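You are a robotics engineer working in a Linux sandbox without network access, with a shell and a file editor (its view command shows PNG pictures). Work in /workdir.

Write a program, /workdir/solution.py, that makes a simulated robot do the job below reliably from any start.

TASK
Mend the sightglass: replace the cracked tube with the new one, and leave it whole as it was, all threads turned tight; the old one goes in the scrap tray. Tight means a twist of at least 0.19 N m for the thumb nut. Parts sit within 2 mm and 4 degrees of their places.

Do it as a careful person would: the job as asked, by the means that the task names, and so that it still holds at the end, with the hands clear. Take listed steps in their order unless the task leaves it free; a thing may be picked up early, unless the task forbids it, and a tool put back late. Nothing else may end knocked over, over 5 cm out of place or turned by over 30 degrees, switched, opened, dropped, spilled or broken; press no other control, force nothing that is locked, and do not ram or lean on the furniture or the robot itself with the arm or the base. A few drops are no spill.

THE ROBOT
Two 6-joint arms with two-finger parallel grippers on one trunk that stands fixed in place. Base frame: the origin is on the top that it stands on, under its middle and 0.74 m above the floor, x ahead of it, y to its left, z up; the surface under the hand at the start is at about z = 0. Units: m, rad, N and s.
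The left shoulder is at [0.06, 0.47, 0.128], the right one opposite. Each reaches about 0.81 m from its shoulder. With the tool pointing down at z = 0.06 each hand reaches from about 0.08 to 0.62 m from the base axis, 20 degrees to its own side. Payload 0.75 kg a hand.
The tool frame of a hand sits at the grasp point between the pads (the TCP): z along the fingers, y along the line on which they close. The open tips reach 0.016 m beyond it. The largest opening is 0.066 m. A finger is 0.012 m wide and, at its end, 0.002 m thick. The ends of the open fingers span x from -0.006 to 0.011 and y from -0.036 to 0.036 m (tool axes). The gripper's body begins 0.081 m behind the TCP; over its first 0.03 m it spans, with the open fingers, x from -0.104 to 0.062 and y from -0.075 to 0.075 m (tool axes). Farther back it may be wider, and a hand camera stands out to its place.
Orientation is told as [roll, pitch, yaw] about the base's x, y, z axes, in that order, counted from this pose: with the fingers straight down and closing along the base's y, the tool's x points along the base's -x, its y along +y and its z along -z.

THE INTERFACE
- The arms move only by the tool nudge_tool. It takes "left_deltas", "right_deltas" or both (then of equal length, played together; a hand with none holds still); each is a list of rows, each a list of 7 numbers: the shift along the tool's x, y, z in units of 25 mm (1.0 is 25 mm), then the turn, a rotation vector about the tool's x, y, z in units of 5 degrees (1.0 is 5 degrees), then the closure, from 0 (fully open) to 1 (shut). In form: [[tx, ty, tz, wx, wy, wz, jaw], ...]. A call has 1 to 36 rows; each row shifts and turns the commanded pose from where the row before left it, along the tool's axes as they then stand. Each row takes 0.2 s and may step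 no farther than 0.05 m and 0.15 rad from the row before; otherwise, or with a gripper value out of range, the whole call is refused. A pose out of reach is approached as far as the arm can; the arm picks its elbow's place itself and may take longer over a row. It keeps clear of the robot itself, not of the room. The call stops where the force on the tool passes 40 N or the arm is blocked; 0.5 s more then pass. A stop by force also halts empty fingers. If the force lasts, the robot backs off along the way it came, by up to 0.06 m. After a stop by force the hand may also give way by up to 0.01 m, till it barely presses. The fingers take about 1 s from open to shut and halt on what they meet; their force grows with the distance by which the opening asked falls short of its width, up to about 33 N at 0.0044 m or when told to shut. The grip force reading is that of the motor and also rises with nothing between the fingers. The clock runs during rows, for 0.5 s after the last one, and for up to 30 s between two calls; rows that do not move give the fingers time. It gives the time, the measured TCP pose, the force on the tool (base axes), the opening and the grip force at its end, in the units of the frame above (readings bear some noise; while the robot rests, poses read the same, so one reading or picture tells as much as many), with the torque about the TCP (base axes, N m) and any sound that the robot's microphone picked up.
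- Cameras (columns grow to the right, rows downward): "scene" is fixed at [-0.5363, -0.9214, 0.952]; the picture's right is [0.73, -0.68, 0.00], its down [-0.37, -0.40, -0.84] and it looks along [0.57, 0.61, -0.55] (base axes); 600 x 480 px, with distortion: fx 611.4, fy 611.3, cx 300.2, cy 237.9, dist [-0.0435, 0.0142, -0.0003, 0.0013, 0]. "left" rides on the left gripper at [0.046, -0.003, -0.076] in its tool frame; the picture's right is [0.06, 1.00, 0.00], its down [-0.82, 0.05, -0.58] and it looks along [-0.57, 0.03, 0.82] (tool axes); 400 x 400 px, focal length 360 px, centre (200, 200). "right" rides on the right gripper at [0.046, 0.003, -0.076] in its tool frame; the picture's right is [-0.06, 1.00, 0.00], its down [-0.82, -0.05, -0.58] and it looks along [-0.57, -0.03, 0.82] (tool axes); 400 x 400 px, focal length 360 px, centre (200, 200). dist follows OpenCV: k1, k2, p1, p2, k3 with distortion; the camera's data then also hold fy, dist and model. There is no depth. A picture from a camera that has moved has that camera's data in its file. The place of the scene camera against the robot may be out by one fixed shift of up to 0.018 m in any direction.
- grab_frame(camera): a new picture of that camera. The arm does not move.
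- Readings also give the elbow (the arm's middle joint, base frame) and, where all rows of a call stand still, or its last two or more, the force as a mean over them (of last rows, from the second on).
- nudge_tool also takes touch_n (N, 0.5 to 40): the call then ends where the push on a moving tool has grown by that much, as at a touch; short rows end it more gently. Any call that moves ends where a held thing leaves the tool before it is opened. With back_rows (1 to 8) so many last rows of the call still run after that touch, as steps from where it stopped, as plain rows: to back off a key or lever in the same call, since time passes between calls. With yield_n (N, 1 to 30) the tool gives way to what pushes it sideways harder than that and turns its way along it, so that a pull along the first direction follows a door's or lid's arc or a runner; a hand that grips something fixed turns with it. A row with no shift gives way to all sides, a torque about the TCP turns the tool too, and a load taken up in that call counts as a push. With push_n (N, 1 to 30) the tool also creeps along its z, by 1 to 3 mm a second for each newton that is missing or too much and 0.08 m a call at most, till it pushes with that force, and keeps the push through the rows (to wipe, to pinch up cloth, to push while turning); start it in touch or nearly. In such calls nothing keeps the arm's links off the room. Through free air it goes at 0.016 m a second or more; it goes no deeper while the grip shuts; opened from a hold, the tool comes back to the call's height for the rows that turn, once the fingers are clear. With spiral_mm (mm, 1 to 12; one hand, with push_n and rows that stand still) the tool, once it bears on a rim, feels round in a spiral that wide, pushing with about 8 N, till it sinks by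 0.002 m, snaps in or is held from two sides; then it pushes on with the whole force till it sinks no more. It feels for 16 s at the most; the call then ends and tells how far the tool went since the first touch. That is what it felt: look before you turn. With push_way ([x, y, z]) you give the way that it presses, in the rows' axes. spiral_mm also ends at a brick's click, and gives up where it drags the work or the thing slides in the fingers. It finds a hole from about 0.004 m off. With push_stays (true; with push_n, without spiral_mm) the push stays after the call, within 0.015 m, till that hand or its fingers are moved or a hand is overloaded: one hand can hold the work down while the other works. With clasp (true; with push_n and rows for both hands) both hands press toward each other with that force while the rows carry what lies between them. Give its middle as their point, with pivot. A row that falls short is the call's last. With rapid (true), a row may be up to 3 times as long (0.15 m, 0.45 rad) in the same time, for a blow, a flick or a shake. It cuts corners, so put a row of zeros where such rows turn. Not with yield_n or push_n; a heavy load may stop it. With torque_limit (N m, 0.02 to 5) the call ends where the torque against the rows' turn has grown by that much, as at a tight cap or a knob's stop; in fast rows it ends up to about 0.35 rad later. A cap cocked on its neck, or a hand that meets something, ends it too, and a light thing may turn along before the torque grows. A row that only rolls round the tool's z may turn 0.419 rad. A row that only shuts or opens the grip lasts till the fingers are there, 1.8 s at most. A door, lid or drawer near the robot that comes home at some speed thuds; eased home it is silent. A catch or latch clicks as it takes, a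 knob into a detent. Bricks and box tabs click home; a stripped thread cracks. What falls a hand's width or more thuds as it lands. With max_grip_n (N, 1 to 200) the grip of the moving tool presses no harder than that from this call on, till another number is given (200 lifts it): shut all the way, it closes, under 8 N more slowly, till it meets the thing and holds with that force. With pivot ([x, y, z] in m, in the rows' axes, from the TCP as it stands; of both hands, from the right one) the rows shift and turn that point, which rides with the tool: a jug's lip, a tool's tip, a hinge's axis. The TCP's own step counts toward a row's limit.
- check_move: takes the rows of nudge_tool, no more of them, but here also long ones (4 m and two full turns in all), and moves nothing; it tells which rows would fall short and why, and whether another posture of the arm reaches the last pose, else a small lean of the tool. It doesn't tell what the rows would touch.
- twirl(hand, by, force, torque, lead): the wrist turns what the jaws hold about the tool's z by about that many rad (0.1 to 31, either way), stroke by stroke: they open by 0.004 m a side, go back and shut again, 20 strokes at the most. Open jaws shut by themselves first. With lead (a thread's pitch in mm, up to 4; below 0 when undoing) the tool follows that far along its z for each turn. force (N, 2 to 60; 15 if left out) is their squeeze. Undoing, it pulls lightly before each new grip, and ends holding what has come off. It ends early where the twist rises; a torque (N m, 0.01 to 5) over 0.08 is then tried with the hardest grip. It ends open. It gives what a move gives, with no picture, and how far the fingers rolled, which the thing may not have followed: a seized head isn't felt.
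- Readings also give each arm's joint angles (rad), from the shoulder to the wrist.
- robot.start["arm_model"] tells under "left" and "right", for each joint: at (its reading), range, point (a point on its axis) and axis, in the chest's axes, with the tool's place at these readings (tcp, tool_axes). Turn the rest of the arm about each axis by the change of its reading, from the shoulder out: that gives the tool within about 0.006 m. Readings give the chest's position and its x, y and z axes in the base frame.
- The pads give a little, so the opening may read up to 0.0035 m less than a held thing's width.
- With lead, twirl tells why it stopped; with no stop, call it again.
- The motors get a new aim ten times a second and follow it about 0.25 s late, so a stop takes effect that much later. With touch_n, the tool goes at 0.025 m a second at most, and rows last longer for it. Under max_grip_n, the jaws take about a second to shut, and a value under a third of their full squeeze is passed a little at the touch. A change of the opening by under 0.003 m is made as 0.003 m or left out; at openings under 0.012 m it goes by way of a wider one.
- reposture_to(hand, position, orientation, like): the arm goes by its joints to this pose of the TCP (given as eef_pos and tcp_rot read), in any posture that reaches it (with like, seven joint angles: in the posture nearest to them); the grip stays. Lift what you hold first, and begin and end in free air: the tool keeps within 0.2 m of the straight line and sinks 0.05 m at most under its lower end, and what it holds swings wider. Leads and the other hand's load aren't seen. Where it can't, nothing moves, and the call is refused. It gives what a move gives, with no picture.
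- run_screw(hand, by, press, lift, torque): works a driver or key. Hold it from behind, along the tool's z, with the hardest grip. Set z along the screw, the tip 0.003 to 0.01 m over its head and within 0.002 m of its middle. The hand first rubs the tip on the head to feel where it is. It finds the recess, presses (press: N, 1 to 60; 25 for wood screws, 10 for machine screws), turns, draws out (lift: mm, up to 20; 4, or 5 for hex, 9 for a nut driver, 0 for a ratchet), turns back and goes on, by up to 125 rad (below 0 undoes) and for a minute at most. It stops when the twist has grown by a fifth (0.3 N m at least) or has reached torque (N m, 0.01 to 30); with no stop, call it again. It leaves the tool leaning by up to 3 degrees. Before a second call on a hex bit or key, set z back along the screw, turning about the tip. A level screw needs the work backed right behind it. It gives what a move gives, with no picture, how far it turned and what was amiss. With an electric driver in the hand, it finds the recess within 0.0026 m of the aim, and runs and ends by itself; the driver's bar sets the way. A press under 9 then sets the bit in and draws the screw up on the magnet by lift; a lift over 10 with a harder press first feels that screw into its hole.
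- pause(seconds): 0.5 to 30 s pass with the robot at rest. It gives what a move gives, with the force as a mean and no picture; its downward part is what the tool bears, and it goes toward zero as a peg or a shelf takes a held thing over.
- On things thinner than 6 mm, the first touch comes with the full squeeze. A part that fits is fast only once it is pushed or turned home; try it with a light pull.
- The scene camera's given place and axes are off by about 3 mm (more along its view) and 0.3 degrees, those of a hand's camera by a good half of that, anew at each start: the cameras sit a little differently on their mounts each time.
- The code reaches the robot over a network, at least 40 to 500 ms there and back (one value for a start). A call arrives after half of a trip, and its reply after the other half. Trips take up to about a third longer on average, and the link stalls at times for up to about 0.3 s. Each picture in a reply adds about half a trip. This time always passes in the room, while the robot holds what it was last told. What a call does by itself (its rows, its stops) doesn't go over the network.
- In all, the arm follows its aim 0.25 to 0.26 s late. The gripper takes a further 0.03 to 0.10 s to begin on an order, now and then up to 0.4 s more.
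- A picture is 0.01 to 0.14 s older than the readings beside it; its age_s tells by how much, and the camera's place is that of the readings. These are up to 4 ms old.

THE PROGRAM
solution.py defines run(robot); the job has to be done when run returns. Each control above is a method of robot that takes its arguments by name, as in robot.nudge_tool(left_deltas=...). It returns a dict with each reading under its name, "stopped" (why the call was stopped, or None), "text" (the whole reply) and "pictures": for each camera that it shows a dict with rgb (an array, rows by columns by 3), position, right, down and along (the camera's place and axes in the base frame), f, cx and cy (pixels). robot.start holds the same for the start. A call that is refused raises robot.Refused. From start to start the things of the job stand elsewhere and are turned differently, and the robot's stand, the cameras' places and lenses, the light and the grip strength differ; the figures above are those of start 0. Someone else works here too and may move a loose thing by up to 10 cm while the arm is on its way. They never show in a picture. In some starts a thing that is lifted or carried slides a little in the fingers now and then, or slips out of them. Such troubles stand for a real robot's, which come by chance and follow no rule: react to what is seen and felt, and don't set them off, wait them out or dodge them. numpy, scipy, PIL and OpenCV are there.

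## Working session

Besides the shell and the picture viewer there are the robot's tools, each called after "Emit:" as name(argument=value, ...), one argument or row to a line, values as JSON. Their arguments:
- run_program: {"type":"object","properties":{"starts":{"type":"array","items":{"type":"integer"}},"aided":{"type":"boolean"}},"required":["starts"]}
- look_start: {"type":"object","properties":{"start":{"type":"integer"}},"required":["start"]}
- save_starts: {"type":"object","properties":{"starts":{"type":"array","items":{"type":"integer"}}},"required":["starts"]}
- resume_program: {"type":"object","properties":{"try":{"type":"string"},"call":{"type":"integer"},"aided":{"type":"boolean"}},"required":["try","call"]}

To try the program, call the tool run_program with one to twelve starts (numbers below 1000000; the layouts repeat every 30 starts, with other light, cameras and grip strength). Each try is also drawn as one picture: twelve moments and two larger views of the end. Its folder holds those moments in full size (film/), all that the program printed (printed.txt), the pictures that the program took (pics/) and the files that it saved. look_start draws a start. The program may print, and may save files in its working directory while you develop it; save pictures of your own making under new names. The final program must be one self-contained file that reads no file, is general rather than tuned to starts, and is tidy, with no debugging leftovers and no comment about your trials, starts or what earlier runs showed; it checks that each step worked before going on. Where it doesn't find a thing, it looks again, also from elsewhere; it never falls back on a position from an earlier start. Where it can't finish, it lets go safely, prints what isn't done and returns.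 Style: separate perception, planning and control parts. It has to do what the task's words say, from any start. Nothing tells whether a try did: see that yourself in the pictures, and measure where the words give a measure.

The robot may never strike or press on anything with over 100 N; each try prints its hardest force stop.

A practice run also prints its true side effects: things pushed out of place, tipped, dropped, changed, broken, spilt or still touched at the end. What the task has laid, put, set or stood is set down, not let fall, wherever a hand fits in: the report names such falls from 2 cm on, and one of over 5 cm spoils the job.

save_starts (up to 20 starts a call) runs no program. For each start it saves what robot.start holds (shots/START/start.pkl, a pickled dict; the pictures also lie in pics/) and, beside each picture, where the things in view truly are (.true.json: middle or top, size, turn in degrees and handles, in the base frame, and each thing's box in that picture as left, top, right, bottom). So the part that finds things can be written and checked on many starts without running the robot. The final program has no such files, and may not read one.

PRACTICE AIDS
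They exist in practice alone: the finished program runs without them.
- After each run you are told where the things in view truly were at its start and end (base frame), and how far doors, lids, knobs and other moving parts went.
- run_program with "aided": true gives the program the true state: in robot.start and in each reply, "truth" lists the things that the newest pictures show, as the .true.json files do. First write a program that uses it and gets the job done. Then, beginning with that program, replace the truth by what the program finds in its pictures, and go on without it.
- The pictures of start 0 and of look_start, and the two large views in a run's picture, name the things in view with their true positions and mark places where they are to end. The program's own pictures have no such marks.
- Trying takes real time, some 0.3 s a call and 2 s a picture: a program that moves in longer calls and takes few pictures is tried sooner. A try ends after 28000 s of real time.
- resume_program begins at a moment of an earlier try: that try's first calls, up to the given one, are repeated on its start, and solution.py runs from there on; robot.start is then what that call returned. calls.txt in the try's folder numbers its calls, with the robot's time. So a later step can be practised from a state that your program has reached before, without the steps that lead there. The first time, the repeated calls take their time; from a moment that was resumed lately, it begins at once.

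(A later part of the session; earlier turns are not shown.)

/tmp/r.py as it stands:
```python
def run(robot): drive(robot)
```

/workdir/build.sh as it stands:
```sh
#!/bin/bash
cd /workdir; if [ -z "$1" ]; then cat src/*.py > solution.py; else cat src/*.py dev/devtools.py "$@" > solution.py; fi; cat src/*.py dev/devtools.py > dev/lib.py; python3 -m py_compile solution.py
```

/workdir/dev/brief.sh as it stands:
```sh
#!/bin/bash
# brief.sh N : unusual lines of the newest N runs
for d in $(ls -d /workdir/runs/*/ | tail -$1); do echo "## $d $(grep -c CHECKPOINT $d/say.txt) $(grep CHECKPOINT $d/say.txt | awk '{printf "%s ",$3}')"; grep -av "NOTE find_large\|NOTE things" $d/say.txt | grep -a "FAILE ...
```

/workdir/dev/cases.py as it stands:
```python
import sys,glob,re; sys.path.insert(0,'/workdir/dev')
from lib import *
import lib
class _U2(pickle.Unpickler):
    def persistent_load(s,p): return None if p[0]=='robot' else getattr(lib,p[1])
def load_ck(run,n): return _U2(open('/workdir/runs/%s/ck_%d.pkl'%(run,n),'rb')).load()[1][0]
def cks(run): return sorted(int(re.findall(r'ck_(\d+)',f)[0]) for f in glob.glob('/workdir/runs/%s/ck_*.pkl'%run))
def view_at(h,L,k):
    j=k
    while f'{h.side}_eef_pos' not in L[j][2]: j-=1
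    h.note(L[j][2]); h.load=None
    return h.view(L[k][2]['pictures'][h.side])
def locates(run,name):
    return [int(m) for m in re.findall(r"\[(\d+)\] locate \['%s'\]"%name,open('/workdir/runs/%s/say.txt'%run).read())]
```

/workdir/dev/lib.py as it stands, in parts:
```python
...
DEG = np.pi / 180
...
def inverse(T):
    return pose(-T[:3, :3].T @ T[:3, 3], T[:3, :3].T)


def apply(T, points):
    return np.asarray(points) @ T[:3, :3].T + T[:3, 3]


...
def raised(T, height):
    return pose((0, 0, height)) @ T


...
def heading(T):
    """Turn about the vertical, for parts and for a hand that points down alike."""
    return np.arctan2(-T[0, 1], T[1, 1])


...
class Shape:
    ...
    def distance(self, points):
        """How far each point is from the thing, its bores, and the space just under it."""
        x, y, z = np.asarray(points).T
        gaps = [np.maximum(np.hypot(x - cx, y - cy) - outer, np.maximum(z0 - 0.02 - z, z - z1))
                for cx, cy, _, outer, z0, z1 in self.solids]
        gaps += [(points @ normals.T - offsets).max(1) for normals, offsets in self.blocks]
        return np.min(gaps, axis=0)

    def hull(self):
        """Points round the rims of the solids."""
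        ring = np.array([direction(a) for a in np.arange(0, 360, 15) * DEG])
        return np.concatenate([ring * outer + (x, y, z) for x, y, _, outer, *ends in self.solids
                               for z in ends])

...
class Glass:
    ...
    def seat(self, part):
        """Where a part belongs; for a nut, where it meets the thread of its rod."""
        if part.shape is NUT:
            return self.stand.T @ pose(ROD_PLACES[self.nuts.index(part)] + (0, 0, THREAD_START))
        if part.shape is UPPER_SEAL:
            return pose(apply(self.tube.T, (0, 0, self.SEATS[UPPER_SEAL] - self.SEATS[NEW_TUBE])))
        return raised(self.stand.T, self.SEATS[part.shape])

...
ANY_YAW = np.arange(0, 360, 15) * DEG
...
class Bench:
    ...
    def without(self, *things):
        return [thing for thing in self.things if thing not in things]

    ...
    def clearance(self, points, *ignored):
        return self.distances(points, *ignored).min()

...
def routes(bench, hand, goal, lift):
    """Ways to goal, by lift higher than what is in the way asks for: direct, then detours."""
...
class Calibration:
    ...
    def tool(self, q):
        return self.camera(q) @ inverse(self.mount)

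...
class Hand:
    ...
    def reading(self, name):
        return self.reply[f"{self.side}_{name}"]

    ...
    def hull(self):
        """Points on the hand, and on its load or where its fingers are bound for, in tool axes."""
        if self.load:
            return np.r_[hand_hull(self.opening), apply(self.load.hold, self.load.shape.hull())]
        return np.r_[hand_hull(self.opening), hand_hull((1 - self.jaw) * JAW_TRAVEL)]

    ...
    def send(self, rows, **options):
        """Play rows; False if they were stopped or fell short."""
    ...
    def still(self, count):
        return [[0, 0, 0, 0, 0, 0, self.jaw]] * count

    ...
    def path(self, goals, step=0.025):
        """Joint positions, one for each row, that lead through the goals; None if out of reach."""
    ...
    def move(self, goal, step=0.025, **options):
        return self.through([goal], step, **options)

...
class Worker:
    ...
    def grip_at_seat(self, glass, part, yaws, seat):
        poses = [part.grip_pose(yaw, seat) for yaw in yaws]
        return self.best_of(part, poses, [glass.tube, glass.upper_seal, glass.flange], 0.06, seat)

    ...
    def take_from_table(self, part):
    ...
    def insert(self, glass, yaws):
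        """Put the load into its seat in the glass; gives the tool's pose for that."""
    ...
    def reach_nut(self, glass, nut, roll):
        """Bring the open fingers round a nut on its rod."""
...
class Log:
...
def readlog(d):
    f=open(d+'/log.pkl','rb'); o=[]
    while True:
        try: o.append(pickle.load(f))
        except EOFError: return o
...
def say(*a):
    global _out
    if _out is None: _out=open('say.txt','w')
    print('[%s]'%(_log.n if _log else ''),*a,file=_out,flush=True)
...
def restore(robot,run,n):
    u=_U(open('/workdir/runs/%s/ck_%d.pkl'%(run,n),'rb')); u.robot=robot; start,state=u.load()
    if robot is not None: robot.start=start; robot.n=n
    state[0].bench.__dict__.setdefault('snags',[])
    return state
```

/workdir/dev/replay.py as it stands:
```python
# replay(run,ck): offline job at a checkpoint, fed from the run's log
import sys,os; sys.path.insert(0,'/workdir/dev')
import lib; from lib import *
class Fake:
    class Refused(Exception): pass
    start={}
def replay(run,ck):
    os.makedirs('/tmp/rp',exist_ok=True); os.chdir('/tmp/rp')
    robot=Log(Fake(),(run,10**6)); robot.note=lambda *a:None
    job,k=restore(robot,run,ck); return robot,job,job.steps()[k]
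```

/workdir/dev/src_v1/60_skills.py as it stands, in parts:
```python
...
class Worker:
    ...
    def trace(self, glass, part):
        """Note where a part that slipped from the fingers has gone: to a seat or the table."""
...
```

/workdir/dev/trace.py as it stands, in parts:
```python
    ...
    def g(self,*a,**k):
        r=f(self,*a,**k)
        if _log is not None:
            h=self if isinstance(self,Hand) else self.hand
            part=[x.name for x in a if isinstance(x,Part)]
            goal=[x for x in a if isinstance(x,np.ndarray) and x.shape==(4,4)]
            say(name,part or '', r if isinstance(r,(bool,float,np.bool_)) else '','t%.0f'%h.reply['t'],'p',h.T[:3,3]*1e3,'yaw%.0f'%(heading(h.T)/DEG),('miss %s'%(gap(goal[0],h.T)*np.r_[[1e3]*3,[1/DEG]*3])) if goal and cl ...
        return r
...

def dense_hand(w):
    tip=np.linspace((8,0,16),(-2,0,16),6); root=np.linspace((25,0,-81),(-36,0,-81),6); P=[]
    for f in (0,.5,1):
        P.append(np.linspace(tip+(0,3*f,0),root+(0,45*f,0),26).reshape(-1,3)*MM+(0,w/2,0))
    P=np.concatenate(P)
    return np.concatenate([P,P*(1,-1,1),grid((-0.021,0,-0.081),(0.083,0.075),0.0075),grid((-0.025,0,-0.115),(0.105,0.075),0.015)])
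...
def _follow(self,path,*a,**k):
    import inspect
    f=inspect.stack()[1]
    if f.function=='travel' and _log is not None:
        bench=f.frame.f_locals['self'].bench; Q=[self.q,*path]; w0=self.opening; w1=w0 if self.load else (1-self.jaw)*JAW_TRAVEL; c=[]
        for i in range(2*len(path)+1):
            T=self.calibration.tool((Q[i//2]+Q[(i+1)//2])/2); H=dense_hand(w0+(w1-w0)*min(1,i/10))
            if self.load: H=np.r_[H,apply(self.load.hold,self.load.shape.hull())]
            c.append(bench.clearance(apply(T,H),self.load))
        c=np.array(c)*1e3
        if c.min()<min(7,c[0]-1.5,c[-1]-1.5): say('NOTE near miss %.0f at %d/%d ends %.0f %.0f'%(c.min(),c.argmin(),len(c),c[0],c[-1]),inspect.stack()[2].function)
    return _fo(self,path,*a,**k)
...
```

```bash
cd /workdir && cat dev/tight.py; python3 dev/tight.py 081_start317 081_start320 081_start323 081_start319 2>&1 | cut -c1-250 | head -30; grep -a -B3 -A2 "near miss" runs/081_start318/say.txt | cut -c1-200;  grep -a CHECKPOINT runs/081_start318/say.txt | head -8 | tail -3
```

```text
import sys; sys.path.insert(0,'/workdir/dev')
from cases import *
for run in sys.argv[1:]:
    L=readlog('runs/'+run); c=cks(run); S=open('runs/%s/say.txt'%run).read()
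    ends=[int(x) for x in re.findall(r'\[(\d+)\] tighten ',S)]; a=c[9]; print(run)
    for i,b in enumerate(ends):
        tz=[]; y0=None
        for k in range(a+1,b+1):
            n,arg,r=L[k]
            if n=='nudge_tool' and r['left_grasp_force']>5:
                rows=np.array(arg['left_deltas']); tz.append(('%.2f'%r['left_ft_torque'][2]).lstrip('0') if abs(rows[:,5].sum())<.4 else '[%d:%.2f]'%(rows[:,5].sum()*5,r['left_ft_torque'][2])); g=r['left_grasp_force']; p=np.array(r['left_eef_pos'])
                t=[t for t in r.get('truth',[]) if 'nut' in t['name']]
                if t: t=min(t,key=lambda t:np.linalg.norm(np.array(t['centre'][:2])-p[:2])); y0=t['yaw'] if y0 is None else y0; y1=t['yaw']
        print(' ',i%3,'g%.0f'%g,y0,'->',y1 if y0 is not None else '',' '.join(tz)); a=b
081_start317
  0 g33 141.0 -> 21.0 .01 .08 .11 .04 [116:0.17] -0.13
  1 g33 116.0 -> 115.0 .07 .33 .36 .40 -0.09
  2 g33 158.0 -> 157.0 .04 .21 .29 .25 .17 .15 .30 .31 .16 .09 [108:-0.41] .12 .27 .45 .16
  0 g33 22.0 -> -98.0 -0.03 .13 .15 .12 .14 [114:0.25] -0.17
  1 g33 115.0 -> 115.0 .01 .36 .39 .46 -0.02
  2 g34 157.0 -> 156.0 -0.02 .34 .53 .50 .12
  0 g33 -98.0 -> -100.0 -0.03 .21 .20 .49 .48 .12
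  1 g33 115.0 -> 114.0 .00 .34 .46 .35 -0.02
  2 g33 156.0 -> 155.0 -0.02 .36 .52 .56 .14
081_start320
  0 g34 179.0 -> 171.0 .05 .22 .26 .23 .29 .33 .37 .37 -0.11
  1 g33 178.0 -> 164.0 -0.05 .18 .17 .20 .23 .24 .29 .24 .28 .32 .38 .39 -0.05
  2 g33 131.0 -> 131.0 .06 .34 .41 .40 .05
081_start323
  0 g33 -171.0 -> -175.0 -0.01 .31 .33 .33 .45 -0.13
  1 g33 101.0 -> 100.0 .02 .35 .47 .50 .00
  2 g33 53.0 -> -66.0 -0.02 .03 .07 .08 [115:0.06] -0.13
  0 g33 -175.0 -> -177.0 .01 .23 .46 .50 .15
  1 g32 100.0 -> 99.0 .03 .31 .45 .51 .03
  2 g33 -66.0 -> 175.0 .01 .09 .12 .10 [116:0.22] -0.15
  0 g33 -177.0 -> -178.0 .00 .34 .50 .55 .16
  1 g33 99.0 -> 98.0 .04 .33 .45 .46 .12
  2 g34 175.0 -> 87.0 .04 .23 .19 .16 .18 .20 .19 .24 .20 .22 .20 .20 .16 .21 .19 [100:-0.27] .15 .29 .23 .51 .07
  0 g33 -178.0 -> -179.0 -0.03 .35 .45 .51 .04
  1 g33 98.0 -> 97.0 .04 .39 .42 .45 .02
  2 g33 87.0 -> 87.0 .01 .29 .54 .55 .15
081_start319
  0 g33 132.0 -> 13.0 .04 .06 .04 .06 [116:0.06] -0.04
  1 g34 144.0 -> 25.0 .01 .06 .05 .05 [116:0.06] .01
[369] locate ['upper seal'] True t711 p [-120.92  307.93  112.45] yaw180  w65.9 Fz5 Tz0.06 TRUE [-0.115, 0.331] foot 0.0 tilt 180
[374] descend  True t723 p [-122.79  309.17   21.34] yaw180 miss [ 0.   -0.07 -1.07  0.07 -0.1  -0.25] w22.5 Fz2 Tz0.05 
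[375] grasp ['upper seal'] True t724 p [-124.1   307.99   21.39] yaw180  w6.9 Fz3 Tz-0.01 TRUE [-0.116, 0.329] foot 0.0 tilt 180
[378] NOTE near miss 5 at 50/79 ends 39 15 insert
[381]   fit find_hold b:0.80/151 body[-1.26  0.35 -0.59  0.21  0.   -0.  ]
[381]   fit find_hold b:0.80/151 body[ 0.13  0.37 -0.82  0.16  1.47 -0.  ]
[329] CHECKPOINT 329 take_tube_out
[365] CHECKPOINT 365 put_tube_in
[421] CHECKPOINT 421 put_seal_on
```

```bash
cd /workdir && cat > /tmp/t318.py <<'E'
import sys; sys.path.insert(0,'/workdir/dev')
from replay import *
import lib
exec(open('/workdir/dev/trace.py').read().split('def dense_hand')[1].split('_fo=')[0].join(['def dense_hand','']))
robot,job,step=replay('081_start318',365)
w=job.left; h=w.hand; b=job.bench; g=job.glass
w.take_from_table(g.upper_seal)
grip=w.grip_at_seat(g,g.upper_seal,ANY_YAW,g.seat(g.upper_seal)); goal=raised(grip,.033)
name=lambda th:[n for n,v in vars(lib).items() if v is th.shape][0]
for i,way in enumerate(routes(b,h,goal,0)):
    p=h.path(way); print(i,len(way),p and len(p))
    if p:
        for q in p[18:32]:
            T=h.calibration.tool(q); H=apply(T,np.r_[dense_hand(h.opening),apply(h.load.hold,h.load.shape.hull())])
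            d=[(th.shape.distance(apply(inverse(th.T),H)),name(th)) for th in b.without(h.load)]; d,n=min(d,key=lambda x:x[0].min())
            print(T[:3,3]*1e3,'%.0f'%(heading(T)/DEG),'%.0f %.0f'%(1e3*b.clearance(apply(T,h.hull()),h.load),1e3*d.min()),n,apply(inverse(T),H[d.argmin()])*1e3)
        break
E
python3 /tmp/t318.py
```

```text
0 15 39
[-63.65 194.04 295.49] -167 75 75 MAST [-104.   75.  -81.]
[-54.78 184.4  302.99] -166 62 61 MAST [-115.   75. -115.]
[-45.35 175.04 310.49] -165 47 47 MAST [-130.   75. -115.]
[-35.35 165.99 317.99] -164 34 34 MAST [-130.   75. -115.]
[-24.81 157.28 325.49] -163 22 22 MAST [-130.   75. -115.]
[-13.73 148.94 332.99] -162 12 12 MAST [-130.   75. -115.]
[ -2.12 140.99 332.99] -160 5 5 MAST [-130.   75. -115.]
[  9.99 133.47 332.99] -159 9 9 MAST [-130.   75. -115.]
[ 22.61 126.4  332.99] -158 19 19 MAST [-130.   60. -115.]
[ 35.69 119.81 332.99] -157 30 30 MAST [-130.   45. -115.]
[ 49.24 113.73 325.49] -156 31 31 MAST [-130.   60. -115.]
[ 63.23 108.18 317.99] -155 38 36 MAST [-130.   30. -115.]
[ 77.63 103.19 310.49] -153 47 47 MAST [-130.   15. -115.]
[ 92.43  98.78 302.99] -152 58 58 MAST [-130.   45. -115.]
```

```bash
cd /workdir && rm -rf dev/src_v3 && cp -r src dev/src_v3 && for d in $(ls -d runs/0[0-6]*); do rm -rf $d/pics; done; df -h /workdir | tail -1
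```

```text
/dev/vda        252G   12G   70G  15% /
```

Emit:
run_program(
  starts=[327,328,329,330,331,332,333,334,335,336,337,338],
  aided=true,
)

```text
start 327: the program ran to its end; ended at 1448 s after 752 calls; force stops 0; side effects: none; picture: runs/082_start327/film.png
truly, at the start (base frame, m): new tube middle [0.288, 0.275, 0.038], turned 146.0 degrees; top flange middle [0.22, 0.11, 0.152], turned -90.0 degrees; thumb nut middle [0.264, 0.11, 0.164], turned -90.0 degrees; thumb nut middle [0.198, 0.148, 0.164], turned -90.0 degrees; thumb nut middle [0.198, 0.072, 0.164], turned -90.0 degrees; cracked tube middle [0.22, 0.11, 0.099], turned -90.0 degrees; scrap tray top [0.246, -0.216, 0.004], turned -123.0 degrees; leaflet middle [0.506, 0.252, 0.133], turned -81.0 degrees; scrap tray middle [0.246, -0.216, 0.02], turned -123.0 degrees
truly, at the end (base frame, m): new tube middle [0.219, 0.11, 0.099], turned 131.0 degrees; rubber seal middle [0.219, 0.11, 0.134], turned -120.0 degrees; top flange middle [0.22, 0.109, 0.153], turned -90.0 degrees; thumb nut middle [0.264, 0.11, 0.164], turned 100.0 degrees; thumb nut middle [0.198, 0.148, 0.164], turned 160.0 degrees; thumb nut middle [0.198, 0.072, 0.164], turned 114.0 degrees; cracked tube middle [0.251, -0.215, 0.042], turned -119.0 degrees; scrap tray middle [0.246, -0.216, 0.02], turned -123.0 degrees; leaflet middle [0.506, 0.252, 0.133], turned -81.0 degrees

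start 328: the program ran to its end; ended at 1407 s after 906 calls; force stops 0; side effects: none; picture: runs/082_start328/film.png
truly, at the start (base frame, m): new tube middle [0.183, 0.305, 0.038], turned -12.0 degrees; top flange middle [0.17, 0.11, 0.152], turned -90.0 degrees; thumb nut middle [0.214, 0.11, 0.164], turned -90.0 degrees; thumb nut middle [0.148, 0.148, 0.164], turned -90.0 degrees; thumb nut middle [0.148, 0.072, 0.164], turned -90.0 degrees; cracked tube middle [0.17, 0.11, 0.099], turned -90.0 degrees; scrap tray top [0.252, -0.155, 0.004], turned -124.0 degrees; leaflet middle [0.463, 0.228, 0.133], turned -92.0 degrees; scrap tray middle [0.252, -0.155, 0.02], turned -124.0 degrees
truly, at the end (base frame, m): new tube middle [0.17, 0.109, 0.099], turned -26.0 degrees; rubber seal middle [0.171, 0.108, 0.134], turned -92.0 degrees; top flange middle [0.17, 0.11, 0.152], turned -90.0 degrees; thumb nut middle [0.214, 0.11, 0.164], turned -52.0 degrees; thumb nut middle [0.148, 0.148, 0.164], turned -32.0 degrees; thumb nut middle [0.148, 0.072, 0.164], turned -40.0 degrees; cracked tube middle [0.253, -0.15, 0.042], turned -105.0 degrees; leaflet middle [0.463, 0.228, 0.133], turned -92.0 degrees; scrap tray middle [0.252, -0.155, 0.02], turned -124.0 degrees

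start 329: the program ran to its end; ended at 1508 s after 855 calls; force stops 0; side effects: none; picture: runs/082_start329/film.png
truly, at the start (base frame, m): new tube middle [0.21, 0.479, 0.038], turned -43.0 degrees; top flange middle [0.17, 0.11, 0.152], turned -90.0 degrees; thumb nut middle [0.214, 0.11, 0.164], turned -90.0 degrees; thumb nut middle [0.148, 0.148, 0.164], turned -90.0 degrees; thumb nut middle [0.148, 0.072, 0.164], turned -90.0 degrees; cracked tube middle [0.17, 0.11, 0.099], turned -90.0 degrees; scrap tray top [0.158, -0.096, 0.004], turned -116.0 degrees; leaflet middle [0.445, 0.289, 0.133], turned -74.0 degrees
truly, at the end (base frame, m): rubber seal middle [0.17, 0.11, 0.063], turned -89.0 degrees; new tube middle [0.169, 0.109, 0.099], turned -59.0 degrees; rubber seal middle [0.17, 0.109, 0.134], turned -90.0 degrees; top flange middle [0.17, 0.11, 0.152], turned -90.0 degrees; thumb nut middle [0.214, 0.11, 0.164], turned -63.0 degrees; thumb nut middle [0.148, 0.148, 0.164], turned -29.0 degrees; thumb nut middle [0.148, 0.072, 0.164], turned -75.0 degrees; cracked tube middle [0.16, -0.092, 0.042], turned -88.0 degrees; scrap tray top [0.158, -0.096, 0.004], turned -116.0 degrees; leaflet middle [0.445, 0.289, 0.133], turned -74.0 degrees

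start 330: the program ran to its end; ended at 1456 s after 943 calls; force stops 0; side effects: none; picture: runs/082_start330/film.png
truly, at the start (base frame, m): rubber seal middle [0.22, 0.11, 0.063], turned -90.0 degrees; new tube middle [0.271, 0.253, 0.038], turned 127.0 degrees; top flange middle [0.22, 0.11, 0.152], turned -90.0 degrees; thumb nut middle [0.264, 0.11, 0.164], turned -90.0 degrees; thumb nut middle [0.198, 0.148, 0.164], turned -90.0 degrees; thumb nut middle [0.198, 0.072, 0.164], turned -90.0 degrees; cracked tube middle [0.22, 0.11, 0.099], turned -90.0 degrees; scrap tray top [0.143, -0.185, 0.004], turned -78.0 degrees; leaflet middle [0.513, 0.299, 0.133], turned -92.0 degrees
truly, at the end (base frame, m): rubber seal middle [0.221, 0.11, 0.063], turned -85.0 degrees; new tube middle [0.221, 0.109, 0.099], turned 97.0 degrees; top flange middle [0.22, 0.109, 0.153], turned -90.0 degrees; thumb nut middle [0.264, 0.11, 0.164], turned 83.0 degrees; thumb nut middle [0.198, 0.148, 0.164], turned 147.0 degrees; thumb nut middle [0.198, 0.072, 0.164], turned 134.0 degrees; cracked tube middle [0.142, -0.188, 0.042], turned -81.0 degrees; scrap tray top [0.143, -0.185, 0.004], turned -78.0 degrees; leaflet middle [0.513, 0.299, 0.133], turned -92.0 degrees; scrap tray middle [0.143, -0.185, 0.02], turned -78.0 degrees

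start 331: the program ran to its end; ended at 1487 s after 938 calls; force stops 0; side effects: none; picture: runs/082_start331/film.png
truly, at the start (base frame, m): new tube middle [0.276, 0.314, 0.038], turned -121.0 degrees; top flange middle [0.22, 0.11, 0.152], turned -90.0 degrees; thumb nut middle [0.264, 0.11, 0.164], turned -90.0 degrees; thumb nut middle [0.198, 0.148, 0.164], turned -90.0 degrees; thumb nut middle [0.198, 0.072, 0.164], turned -90.0 degrees; cracked tube middle [0.22, 0.11, 0.099], turned -90.0 degrees; scrap tray top [0.287, -0.086, 0.004], turned -70.0 degrees; leaflet middle [0.488, 0.256, 0.133], turned -89.0 degrees
truly, at the end (base frame, m): rubber seal middle [0.22, 0.11, 0.064], turned -90.0 degrees; new tube middle [0.221, 0.11, 0.099], turned -151.0 degrees; top flange middle [0.22, 0.109, 0.153], turned -90.0 degrees; thumb nut middle [0.264, 0.11, 0.164], turned 150.0 degrees; thumb nut middle [0.198, 0.148, 0.164], turned 164.0 degrees; thumb nut middle [0.198, 0.072, 0.164], turned 123.0 degrees; cracked tube middle [0.287, -0.083, 0.042], turned -125.0 degrees; leaflet middle [0.488, 0.256, 0.133], turned -89.0 degrees

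start 332: the program ran to its end; ended at 1514 s after 898 calls; force stops 0; side effects: none; picture: runs/082_start332/film.png
truly, at the start (base frame, m): new tube middle [0.177, 0.252, 0.038], turned 138.0 degrees; top flange middle [0.17, 0.11, 0.152], turned -90.0 degrees; thumb nut middle [0.214, 0.11, 0.164], turned -90.0 degrees; thumb nut middle [0.148, 0.148, 0.164], turned -90.0 degrees; thumb nut middle [0.148, 0.072, 0.164], turned -90.0 degrees; cracked tube middle [0.17, 0.11, 0.099], turned -90.0 degrees; scrap tray top [0.119, -0.193, 0.004], turned -103.0 degrees; leaflet middle [0.454, 0.189, 0.133], turned -87.0 degrees
truly, at the end (base frame, m): rubber seal middle [0.169, 0.111, 0.063], turned -91.0 degrees; new tube middle [0.169, 0.111, 0.099], turned 77.0 degrees; rubber seal middle [0.169, 0.111, 0.134], turned -135.0 degrees; top flange middle [0.169, 0.111, 0.152], turned -90.0 degrees; thumb nut middle [0.214, 0.11, 0.164], turned -63.0 degrees; thumb nut middle [0.148, 0.148, 0.164], turned -24.0 degrees; thumb nut middle [0.148, 0.072, 0.164], turned -47.0 degrees; cracked tube middle [0.12, -0.194, 0.042], turned -73.0 degrees; leaflet middle [0.454, 0.189, 0.133], turned -87.0 degrees; scrap tray middle [0.119, -0.193, 0.02], turned -103.0 degrees

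start 333: the program ran to its end; ended at 1791 s after 904 calls; force stops 0; side effects: none; picture: runs/082_start333/film.png
truly, at the start (base frame, m): rubber seal middle [0.17, 0.11, 0.063], turned -90.0 degrees; new tube middle [0.051, 0.316, 0.038], turned 94.0 degrees; top flange middle [0.17, 0.11, 0.152], turned -90.0 degrees; thumb nut middle [0.214, 0.11, 0.164], turned -90.0 degrees; thumb nut middle [0.148, 0.148, 0.164], turned -90.0 degrees; thumb nut middle [0.148, 0.072, 0.164], turned -90.0 degrees; cracked tube middle [0.17, 0.11, 0.099], turned -90.0 degrees; scrap tray top [0.336, -0.1, 0.004], turned -111.0 degrees; leaflet middle [0.422, 0.431, 0.133], turned -75.0 degrees
truly, at the end (base frame, m): rubber seal middle [0.169, 0.111, 0.064], turned -91.0 degrees; new tube middle [0.169, 0.11, 0.099], turned 72.0 degrees; rubber seal middle [0.169, 0.11, 0.135], turned -151.0 degrees; top flange middle [0.171, 0.109, 0.153], turned -90.0 degrees; thumb nut middle [0.214, 0.11, 0.164], turned -147.0 degrees; thumb nut middle [0.148, 0.148, 0.164], turned 156.0 degrees; thumb nut middle [0.148, 0.072, 0.164], turned 174.0 degrees; cracked tube middle [0.34, -0.097, 0.042], turned -135.0 degrees; leaflet middle [0.422, 0.431, 0.133], turned -75.0 degrees

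start 334: the program ran to its end; ended at 1602 s after 850 calls; force stops 0; side effects: none; picture: runs/082_start334/film.png
truly, at the start (base frame, m): rubber seal middle [0.17, 0.11, 0.063], turned -90.0 degrees; new tube middle [0.033, 0.313, 0.038], turned 145.0 degrees; top flange middle [0.17, 0.11, 0.152], turned -90.0 degrees; thumb nut middle [0.214, 0.11, 0.164], turned -90.0 degrees; thumb nut middle [0.148, 0.148, 0.164], turned -90.0 degrees; thumb nut middle [0.148, 0.072, 0.164], turned -90.0 degrees; cracked tube middle [0.17, 0.11, 0.099], turned -90.0 degrees; scrap tray top [0.26, -0.135, 0.004], turned -85.0 degrees; leaflet middle [0.424, 0.314, 0.133], turned -77.0 degrees
truly, at the end (base frame, m): rubber seal middle [0.169, 0.109, 0.063], turned -90.0 degrees; new tube middle [0.169, 0.11, 0.099], turned 130.0 degrees; rubber seal middle [0.169, 0.11, 0.134], turned -150.0 degrees; top flange middle [0.169, 0.11, 0.152], turned -90.0 degrees; thumb nut middle [0.214, 0.11, 0.164], turned -68.0 degrees; thumb nut middle [0.148, 0.148, 0.164], turned -5.0 degrees; thumb nut middle [0.148, 0.072, 0.164], turned -34.0 degrees; cracked tube middle [0.262, -0.136, 0.042], turned -120.0 degrees; scrap tray top [0.26, -0.134, 0.004], turned -85.0 degrees; leaflet middle [0.424, 0.314, 0.133], turned -77.0 degrees

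start 335: the program ran to its end; ended at 1575 s after 868 calls; force stops 0; side effects: none; picture: runs/082_start335/film.png
truly, at the start (base frame, m): rubber seal middle [0.17, 0.11, 0.063], turned -90.0 degrees; new tube middle [0.015, 0.102, 0.038], turned 33.0 degrees; top flange middle [0.17, 0.11, 0.152], turned -90.0 degrees; thumb nut middle [0.214, 0.11, 0.164], turned -90.0 degrees; thumb nut middle [0.148, 0.148, 0.164], turned -90.0 degrees; thumb nut middle [0.148, 0.072, 0.164], turned -90.0 degrees; cracked tube middle [0.17, 0.11, 0.099], turned -90.0 degrees; scrap tray top [0.198, -0.226, 0.004], turned -66.0 degrees; leaflet middle [0.453, 0.317, 0.133], turned -81.0 degrees; scrap tray middle [0.198, -0.226, 0.02], turned -66.0 degrees
truly, at the end (base frame, m): rubber seal middle [0.17, 0.109, 0.063], turned -89.0 degrees; new tube middle [0.169, 0.109, 0.099], turned 16.0 degrees; rubber seal middle [0.169, 0.109, 0.134], turned -91.0 degrees; top flange middle [0.17, 0.111, 0.152], turned -90.0 degrees; thumb nut middle [0.214, 0.11, 0.164], turned -65.0 degrees; thumb nut middle [0.148, 0.148, 0.164], turned -30.0 degrees; thumb nut middle [0.148, 0.072, 0.164], turned -50.0 degrees; cracked tube middle [0.195, -0.223, 0.042], turned -104.0 degrees; scrap tray top [0.198, -0.226, 0.004], turned -66.0 degrees; leaflet middle [0.453, 0.317, 0.133], turned -81.0 degrees; scrap tray middle [0.198, -0.226, 0.02], turned -66.0 degrees

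start 336: the program ran to its end; ended at 1626 s after 855 calls; force stops 0; side effects: none; picture: runs/082_start336/film.png
truly, at the start (base frame, m): new tube middle [0.13, 0.277, 0.038], turned -169.0 degrees; top flange middle [0.12, 0.11, 0.152], turned -90.0 degrees; thumb nut middle [0.164, 0.11, 0.164], turned -90.0 degrees; thumb nut middle [0.098, 0.148, 0.164], turned -90.0 degrees; thumb nut middle [0.098, 0.072, 0.164], turned -90.0 degrees; cracked tube middle [0.12, 0.11, 0.099], turned -90.0 degrees; scrap tray top [0.013, -0.22, 0.004], turned -106.0 degrees; leaflet middle [0.433, 0.25, 0.133], turned -88.0 degrees
truly, at the end (base frame, m): rubber seal middle [0.12, 0.11, 0.063], turned -91.0 degrees; new tube middle [0.12, 0.11, 0.099], turned 176.0 degrees; rubber seal middle [0.12, 0.111, 0.134], turned -104.0 degrees; top flange middle [0.12, 0.11, 0.152], turned -90.0 degrees; thumb nut middle [0.164, 0.11, 0.164], turned -60.0 degrees; thumb nut middle [0.098, 0.148, 0.164], turned -52.0 degrees; thumb nut middle [0.098, 0.072, 0.164], turned -15.0 degrees; cracked tube middle [0.014, -0.218, 0.042], turned -76.0 degrees; leaflet middle [0.433, 0.25, 0.133], turned -88.0 degrees

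start 337: the program ran to its end; ended at 1564 s after 899 calls; force stops 0; side effects: none; picture: runs/082_start337/film.png
truly, at the start (base frame, m): new tube middle [0.082, 0.327, 0.038], turned -100.0 degrees; top flange middle [0.17, 0.11, 0.152], turned -90.0 degrees; thumb nut middle [0.214, 0.11, 0.164], turned -90.0 degrees; thumb nut middle [0.148, 0.148, 0.164], turned -90.0 degrees; thumb nut middle [0.148, 0.072, 0.164], turned -90.0 degrees; cracked tube middle [0.17, 0.11, 0.099], turned -90.0 degrees; scrap tray top [0.293, -0.226, 0.004], turned -91.0 degrees; leaflet middle [0.477, 0.177, 0.133], turned -80.0 degrees; scrap tray middle [0.293, -0.226, 0.02], turned -91.0 degrees
truly, at the end (base frame, m): rubber seal middle [0.17, 0.11, 0.063], turned -88.0 degrees; new tube middle [0.17, 0.11, 0.099], turned -145.0 degrees; rubber seal middle [0.17, 0.11, 0.134], turned -178.0 degrees; top flange middle [0.17, 0.111, 0.152], turned -90.0 degrees; thumb nut middle [0.214, 0.11, 0.164], turned -31.0 degrees; thumb nut middle [0.148, 0.148, 0.164], turned -20.0 degrees; thumb nut middle [0.148, 0.072, 0.164], turned -32.0 degrees; cracked tube middle [0.293, -0.228, 0.042], turned -104.0 degrees; scrap tray middle [0.293, -0.226, 0.02], turned -91.0 degrees

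start 338: the program ran to its end; ended at 1712 s after 870 calls; force stops 0; side effects: none; picture: runs/082_start338/film.png
truly, at the start (base frame, m): new tube middle [0.337, 0.201, 0.038], turned -148.0 degrees; top flange middle [0.17, 0.11, 0.152], turned -90.0 degrees; thumb nut middle [0.214, 0.11, 0.164], turned -90.0 degrees; thumb nut middle [0.148, 0.148, 0.164], turned -90.0 degrees; thumb nut middle [0.148, 0.072, 0.164], turned -90.0 degrees; cracked tube middle [0.17, 0.11, 0.099], turned -90.0 degrees; scrap tray top [0.267, -0.105, 0.004], turned -116.0 degrees; leaflet middle [0.509, 0.208, 0.133], turned -91.0 degrees
truly, at the end (base frame, m): new tube middle [0.17, 0.11, 0.099], turned -162.0 degrees; rubber seal middle [0.17, 0.11, 0.134], turned -91.0 degrees; top flange middle [0.17, 0.109, 0.152], turned -90.0 degrees; thumb nut middle [0.214, 0.11, 0.164], turned -76.0 degrees; thumb nut middle [0.148, 0.148, 0.164], turned -66.0 degrees; thumb nut middle [0.148, 0.072, 0.164], turned -8.0 degrees; cracked tube middle [0.269, -0.102, 0.042], turned -106.0 degrees; leaflet middle [0.509, 0.208, 0.133], turned -91.0 degrees
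```

```bash
cd /workdir; dev/brief.sh 12 130 4
```

```text
## /workdir/runs/082_start327/ 12 19 46 217 252 288 337 375 411 455 635 691 752 
[34] locate ['new tube'] False t75 p [112.08 318.31 219.92] yaw-60  w65.9 Fz0 Tz0.00 TRUE [0.288, 0.275] foot 0.0 tilt 0
[38] locate ['new tube'] False t85 p [110.71 200.43 218.05] yaw-60  w65.9 Fz-4 Tz-0.01 TRUE [0.288, 0.275] foot 0.0 tilt 0
[42] locate ['new tube'] False t93 p [ 28.01 324.51 221.49] yaw-90  w65.9 Fz2 Tz0.00 TRUE [0.288, 0.275] foot 0.0 tilt 0
[46] NOTE seek new tube [150. 250.   0.] [285.25 268.31  -0.01]
## /workdir/runs/082_start328/ 12 19 34 220 265 307 362 401 444 487 681 848 906 
## /workdir/runs/082_start329/ 12 19 34 202 241 275 333 369 407 449 623 795 855 
## /workdir/runs/082_start330/ 12 19 34 196 233 267 493 524 560 634 839 887 943 
[304] NOTE cling
[368] NOTE cling
[418] NOTE cling
[473]   hold cracked tube [-5.92 -0.23  8.9   0.47 -5.28 -0.02] NOTE slid
## /workdir/runs/082_start331/ 12 19 34 203 243 281 334 377 412 463 678 883 938 
## /workdir/runs/082_start332/ 12 19 34 189 227 263 320 364 441 484 657 840 898 
[378] grasp ['upper seal'] False t676 p [222.04 350.67  74.05] yaw30  w21.9 Fz-8 Tz0.03 TRUE [0.143, 0.323] foot 0.0 tilt 180
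[382] locate ['upper seal'] False t678 p [221.62 350.84 110.62] yaw30  w65.9 Fz-5 Tz0.01 
[386] locate ['upper seal'] False t682 p [154.47 330.91 218.58] yaw1  w65.9 Fz-5 Tz0.00 TRUE [0.143, 0.323] foot 0.0 tilt 180
[390] locate ['upper seal'] False t686 p [153.67 211.   221.11] yaw-0  w65.9 Fz-5 Tz0.01 TRUE [0.143, 0.323] foot 0.0 tilt 180
## /workdir/runs/082_start333/ 12 19 34 214 251 283 338 387 423 468 635 847 904 
[544]   hold thumb nut [ 0.96 -0.02  4.32 -0.03  0.62 -0.  ] NOTE slid
## /workdir/runs/082_start334/ 12 19 34 202 237 268 323 362 414 454 629 792 850 
## /workdir/runs/082_start335/ 12 19 54 219 256 292 343 410 440 484 644 811 868 
[34] locate ['new tube'] False t71 p [112.13 317.32 219.88] yaw-60  w66.0 Fz3 Tz0.01 TRUE [0.015, 0.102] foot 0.0 tilt 0
[38] locate ['new tube'] False t80 p [112.09 199.42 219.62] yaw-60  w66.0 Fz-3 Tz-0.01 TRUE [0.015, 0.102] foot 0.0 tilt 0
[42] locate ['new tube'] False t87 p [ 31.04 326.31 221.56] yaw-90  w66.0 Fz3 Tz0.03 TRUE [0.015, 0.102] foot 0.0 tilt 0
[46] locate ['new tube'] False t97 p [ 81.87 409.15 221.13] yaw-30  w66.0 Fz0 Tz-0.06 TRUE [0.015, 0.102] foot 0.0 tilt 0
## /workdir/runs/082_start336/ 12 19 34 215 250 282 332 372 408 450 636 797 855 
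## /workdir/runs/082_start337/ 12 19 34 212 253 289 345 381 432 481 663 840 899 
## /workdir/runs/082_start338/ 12 19 34 209 246 278 335 370 407 447 638 810 870 
```

```bash
cd /workdir && cat > /tmp/stack.py <<'E'
import sys,re; sys.path.insert(0,'/workdir/dev')
from lib import *
for run in sys.argv[1:]:
    L=readlog('/workdir/runs/'+run); S=open('/workdir/runs/%s/say.txt'%run).read(); ck=[int(x) for x in re.findall(r'CHECKPOINT (\d+)',S)]
    last={}; out=[]
    for n,(name,k,r) in enumerate(L):
        if name!='grab_frame' or n<ck[4] or n>ck[10]: continue
        for t in r.get('truth',[]):
            if 'centre' not in t: continue
            c=t['centre']; key=None
            if t['name']=='rubber seal' and .055<c[2]<.075: key='L'
            if t['name']=='new tube' and .09<c[2]<.103: key='T'
            if t['name']=='rubber seal' and .13<c[2]<.14: key='U'
            if t['name']=='top flange' and .15<c[2]<.156: key='F'
            if key:
                v='%d/%d/%d,%d'%(round(t['foot_top_z'][0]*1e3),round(c[2]*1e3),round(t['foot_top_z'][1]*1e3),t['tilt'])
                if last.get(key)!=v: out.append('s%d:%s=%s'%(sum(n>x for x in ck),key,v)); last[key]=v
    print(run[4:],' '.join(out))
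E
python3 /tmp/stack.py 082_start327 082_start330 082_start331 082_start333 081_start317 082_start329 082_start334 082_start337 | cut -c1-420
```

```text
start327 s5:L=58/64/69,0 s6:T=61/99/137,0 s7:L=58/63/69,0 s7:U=129/134/140,180 s8:F=136/153/169,0
start330 s5:L=58/64/69,0 s5:L=58/65/73,4 s5:L=57/65/73,4 s5:L=58/66/74,5 s5:L=58/65/73,4 s6:L=58/64/69,0 s6:T=61/99/137,0 s7:L=58/63/69,0 s7:U=129/134/140,180 s8:F=136/153/169,0 s9:F=136/153/170,0 s9:F=136/153/169,0
start331 s5:L=58/64/70,1 s5:L=58/64/69,0 s6:T=61/99/137,0 s7:L=58/63/69,0 s7:U=129/134/140,180 s8:U=129/135/140,179 s8:F=135/153/170,1 s9:U=129/134/140,180 s9:F=136/153/169,0 s10:F=136/153/170,0 s10:F=136/153/170,1 s10:L=58/64/69,0 s10:U=129/135/140,179 s10:F=135/153/170,1
start333 s5:L=58/64/69,0 s5:L=58/63/69,0 s6:L=58/64/69,0 s6:T=61/99/137,0 s7:L=58/63/69,0 s7:U=129/134/140,180 s8:U=129/135/141,179 s8:F=135/153/170,1 s9:U=129/134/140,180 s9:F=136/153/169,0 s10:F=136/153/170,0 s10:L=58/64/69,0 s10:U=129/135/140,179 s10:F=135/153/170,1 s10:U=129/135/141,179
start317 s5:L=58/64/69,0 s6:T=61/99/137,0 s7:L=58/63/69,0 s7:U=129/134/140,180 s8:U=129/135/141,179 s8:F=135/153/170,1 s9:U=129/134/140,180 s9:F=136/153/169,0 s10:F=136/153/170,0 s10:L=58/64/69,0 s10:U=129/135/140,179 s10:F=135/153/170,1
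start329 s5:L=58/64/69,0 s5:L=58/63/69,0 s6:L=58/64/69,0 s6:T=61/99/137,0 s7:L=58/63/69,0 s7:U=129/134/140,180 s8:F=136/152/169,0
start334 s5:L=58/64/69,0 s6:T=61/99/137,0 s7:L=58/63/69,0 s7:U=129/134/140,180 s8:F=136/152/169,0 s10:L=58/64/69,0 s10:L=58/63/69,0
start337 s5:L=58/63/69,0 s6:L=58/64/69,0 s6:T=61/99/137,0 s7:L=58/63/69,0 s7:U=129/134/140,180 s8:F=136/152/169,0
```

```bash
cd /workdir && cat > /tmp/undo.py <<'E'
def probe(robot,ck):
    global _log
    robot=_log=Log(robot); job,_=restore(robot,*ck); w=job.left; h=w.hand
    robot.pause(seconds=30)
    for nut in job.glass.nuts:
        w.reach_nut(job.glass,nut,0.0); h.grip(0); out=[]
        for sense,n in ((-1,12),):
            for _ in range(n):
                h.send([[0,0,0,0,0,sense*0.025/(5*DEG),1.0]]+h.still(1)); out.append(h.reading('ft_torque')[2])
        say('UNDO',np.round(out,2)); h.grip(nut.opening); h.move(raised(h.T,0.03),step=0.007)
E
echo "def run(robot): probe(robot,('082_start327',752))" > /tmp/r.py; ./build.sh dev/trace.py /tmp/undo.py /tmp/r.py
```

```text
(no output)
```

Emit:
resume_program(
  try="082_start327",
  call=752,
  aided=true,
)

```text
start 327: the program ran to its end; ended at 1585 s after 72 calls; force stops 0; side effects: none; picture: runs/083_start327/film.png
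truly, at the start (base frame, m): new tube middle [0.288, 0.275, 0.038], turned 146.0 degrees; top flange middle [0.22, 0.11, 0.152], turned -90.0 degrees; thumb nut middle [0.264, 0.11, 0.164], turned -90.0 degrees; thumb nut middle [0.198, 0.148, 0.164], turned -90.0 degrees; thumb nut middle [0.198, 0.072, 0.164], turned -90.0 degrees; cracked tube middle [0.22, 0.11, 0.099], turned -90.0 degrees; scrap tray top [0.246, -0.216, 0.004], turned -123.0 degrees; leaflet middle [0.506, 0.252, 0.133], turned -81.0 degrees; scrap tray middle [0.246, -0.216, 0.02], turned -123.0 degrees
truly, at the end (base frame, m): rubber seal middle [0.219, 0.11, 0.063], turned -88.0 degrees; new tube middle [0.219, 0.11, 0.099], turned 131.0 degrees; rubber seal middle [0.219, 0.11, 0.134], turned -120.0 degrees; top flange middle [0.22, 0.109, 0.153], turned -90.0 degrees; thumb nut middle [0.264, 0.11, 0.164], turned 116.0 degrees; thumb nut middle [0.198, 0.148, 0.164], turned 174.0 degrees; thumb nut middle [0.198, 0.072, 0.164], turned 131.0 degrees; cracked tube middle [0.251, -0.215, 0.042], turned -119.0 degrees; scrap tray top [0.246, -0.216, 0.004], turned -123.0 degrees; can bell middle [-0.05, 0.09, 0.015], turned -77.0 degrees; scrap tray middle [0.246, -0.216, 0.02], turned -123.0 degrees; leaflet middle [0.506, 0.252, 0.133], turned -81.0 degrees
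```

```bash
cd /workdir && grep -a UNDO $(ls -d runs/*/ | tail -1)say.txt; echo "def run(robot): probe(robot,('082_start327',46))" > /tmp/r.py; ./build.sh dev/trace.py /tmp/undo.py /tmp/r.py
```

```text
[775] UNDO [-0.19 -0.39 -0.33 -0.26 -0.28 -0.21 -0.21 -0.17 -0.16 -0.16 -0.14 -0.12]
[799] UNDO [-0.25 -0.37 -0.46 -0.42 -0.4  -0.37 -0.32 -0.32 -0.27 -0.21 -0.27 -0.26]
[822] UNDO [-0.31 -0.33 -0.31 -0.3  -0.24 -0.25 -0.28 -0.21 -0.19 -0.2  -0.17 -0.09]
```

Emit:
resume_program(
  try="082_start327",
  call=46,
  aided=true,
)

```text
start 327: the program ran to its end; ended at 249 s after 78 calls; force stops 0; side effects: none; picture: runs/084_start327/film.png
truly, at the start (base frame, m): new tube middle [0.288, 0.275, 0.038], turned 146.0 degrees; top flange middle [0.22, 0.11, 0.152], turned -90.0 degrees; thumb nut middle [0.264, 0.11, 0.164], turned -90.0 degrees; thumb nut middle [0.198, 0.148, 0.164], turned -90.0 degrees; thumb nut middle [0.198, 0.072, 0.164], turned -90.0 degrees; cracked tube middle [0.22, 0.11, 0.099], turned -90.0 degrees; scrap tray top [0.246, -0.216, 0.004], turned -123.0 degrees; leaflet middle [0.506, 0.252, 0.133], turned -81.0 degrees; scrap tray middle [0.246, -0.216, 0.02], turned -123.0 degrees
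truly, at the end (base frame, m): rubber seal middle [0.22, 0.11, 0.063], turned -90.0 degrees; rubber seal middle [0.22, 0.11, 0.134], turned -90.0 degrees; top flange middle [0.22, 0.11, 0.152], turned -90.0 degrees; thumb nut middle [0.264, 0.11, 0.164], turned -74.0 degrees; thumb nut middle [0.198, 0.148, 0.164], turned -75.0 degrees; thumb nut middle [0.198, 0.072, 0.164], turned -75.0 degrees; cracked tube middle [0.22, 0.11, 0.099], turned -90.0 degrees; scrap tray top [0.246, -0.216, 0.004], turned -123.0 degrees; can bell middle [-0.05, 0.09, 0.015], turned -77.0 degrees; scrap tray middle [0.246, -0.216, 0.02], turned -123.0 degrees; leaflet middle [0.506, 0.252, 0.133], turned -81.0 degrees
```

```bash
cd /workdir && grep -a UNDO $(ls -d runs/*/ | tail -1)say.txt; echo "def run(robot): probe(robot,('082_start329',855))" > /tmp/r.py; ./build.sh dev/trace.py /tmp/undo.py /tmp/r.py
```

```text
[71] UNDO [-0.29 -0.32 -0.27 -0.29 -0.29 -0.3  -0.26 -0.27 -0.22 -0.22 -0.2  -0.23]
[94] UNDO [-0.31 -0.27 -0.32 -0.32 -0.28 -0.33 -0.3  -0.23 -0.22 -0.21 -0.19 -0.2 ]
[122] UNDO [-0.31 -0.3  -0.33 -0.33 -0.34 -0.29 -0.31 -0.33 -0.21 -0.24 -0.22 -0.21]
```

Emit:
resume_program(
  try="082_start329",
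  call=855,
  aided=true,
)

```text
start 329: the program ran to its end; ended at 1630 s after 70 calls; force stops 0; side effects: none; picture: runs/085_start329/film.png
truly, at the start (base frame, m): new tube middle [0.21, 0.479, 0.038], turned -43.0 degrees; top flange middle [0.17, 0.11, 0.152], turned -90.0 degrees; thumb nut middle [0.214, 0.11, 0.164], turned -90.0 degrees; thumb nut middle [0.148, 0.148, 0.164], turned -90.0 degrees; thumb nut middle [0.148, 0.072, 0.164], turned -90.0 degrees; cracked tube middle [0.17, 0.11, 0.099], turned -90.0 degrees; scrap tray top [0.158, -0.096, 0.004], turned -116.0 degrees; leaflet middle [0.445, 0.289, 0.133], turned -74.0 degrees
truly, at the end (base frame, m): rubber seal middle [0.17, 0.11, 0.063], turned -89.0 degrees; new tube middle [0.169, 0.109, 0.099], turned -59.0 degrees; rubber seal middle [0.17, 0.109, 0.134], turned -90.0 degrees; top flange middle [0.17, 0.11, 0.152], turned -90.0 degrees; thumb nut middle [0.214, 0.11, 0.164], turned -60.0 degrees; thumb nut middle [0.148, 0.148, 0.164], turned -13.0 degrees; thumb nut middle [0.148, 0.072, 0.164], turned -59.0 degrees; cracked tube middle [0.16, -0.092, 0.042], turned -88.0 degrees; scrap tray top [0.158, -0.096, 0.004], turned -116.0 degrees; scrap tray middle [0.158, -0.096, 0.02], turned -116.0 degrees; can bell middle [-0.1, 0.09, 0.015], turned -77.0 degrees; leaflet middle [0.445, 0.289, 0.133], turned -74.0 degrees
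```

```bash
cd /workdir && grep -a UNDO $(ls -d runs/*/ | tail -1)say.txt
```

```text
[877] UNDO [-0.35 -0.54 -0.5  -0.48 -0.53 -0.38 -0.38 -0.29 -0.39 -0.37 -0.44 -0.46]
[900] UNDO [-0.32 -0.33 -0.31 -0.26 -0.3  -0.25 -0.25 -0.27 -0.25 -0.19 -0.19 -0.24]
[923] UNDO [-0.32 -0.29 -0.31 -0.27 -0.27 -0.27 -0.22 -0.27 -0.25 -0.21 -0.27 -0.2 ]
```

```bash
cd /workdir && cat > /tmp/marg.py <<'E'
import sys,re,glob; sys.path.insert(0,'/workdir/dev')
from lib import *
rows=[]
for d in sorted(glob.glob('/workdir/runs/0[78][0-9]_start*')):
    if not os.path.exists(d+'/say.txt') or os.path.basename(d)[:3] not in('079','080','081','082'): continue
    S=open(d+'/say.txt').read(); ck=[int(x) for x in re.findall(r'CHECKPOINT (\d+)',S)]
    if len(ck)<12: continue
    L=readlog(d); free=[]
    for n in range(ck[1],ck[2]):
        name,k,r=L[n]
        if name=='nudge_tool' and r['left_grasp_force']<3:
            a=np.array(k['left_deltas'])
            if a[:,5].sum()>40 and abs(a[:,:3]).max()==0: free.append(r['left_ft_torque'][2])
    ends=[int(x) for x in re.findall(r'\[(\d+)\]    felt True',S)][-3:]
    fin=[(L[n][2]['left_ft_torque'][2]+L[n-1][2]['left_ft_torque'][2])/2 for n in ends]
    loose=[float(x) for x in re.findall(r'felt False (-?[\d.]+)',S)]
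    rows.append((np.mean(free),min(fin),max(fin),min(loose) if loose else np.nan))
R=np.array(rows); print(len(R)); 
for nm,c in zip(('free','minfin','maxfin','loose'),R.T): print(nm,np.nanpercentile(c,[0,10,50,90,100]))
print('margin',np.percentile(R[:,1]-R[:,0],[0,10,50,90,100]))
E
python3 /tmp/marg.py
```

```text
46
free [-0.02 -0.01  0.    0.01  0.02]
minfin [0.36 0.36 0.39 0.42 0.46]
maxfin [0.41 0.43 0.47 0.53 0.55]
loose [-0.03  0.01  0.03  0.05  0.1 ]
margin [0.35 0.36 0.38 0.42 0.46]
```

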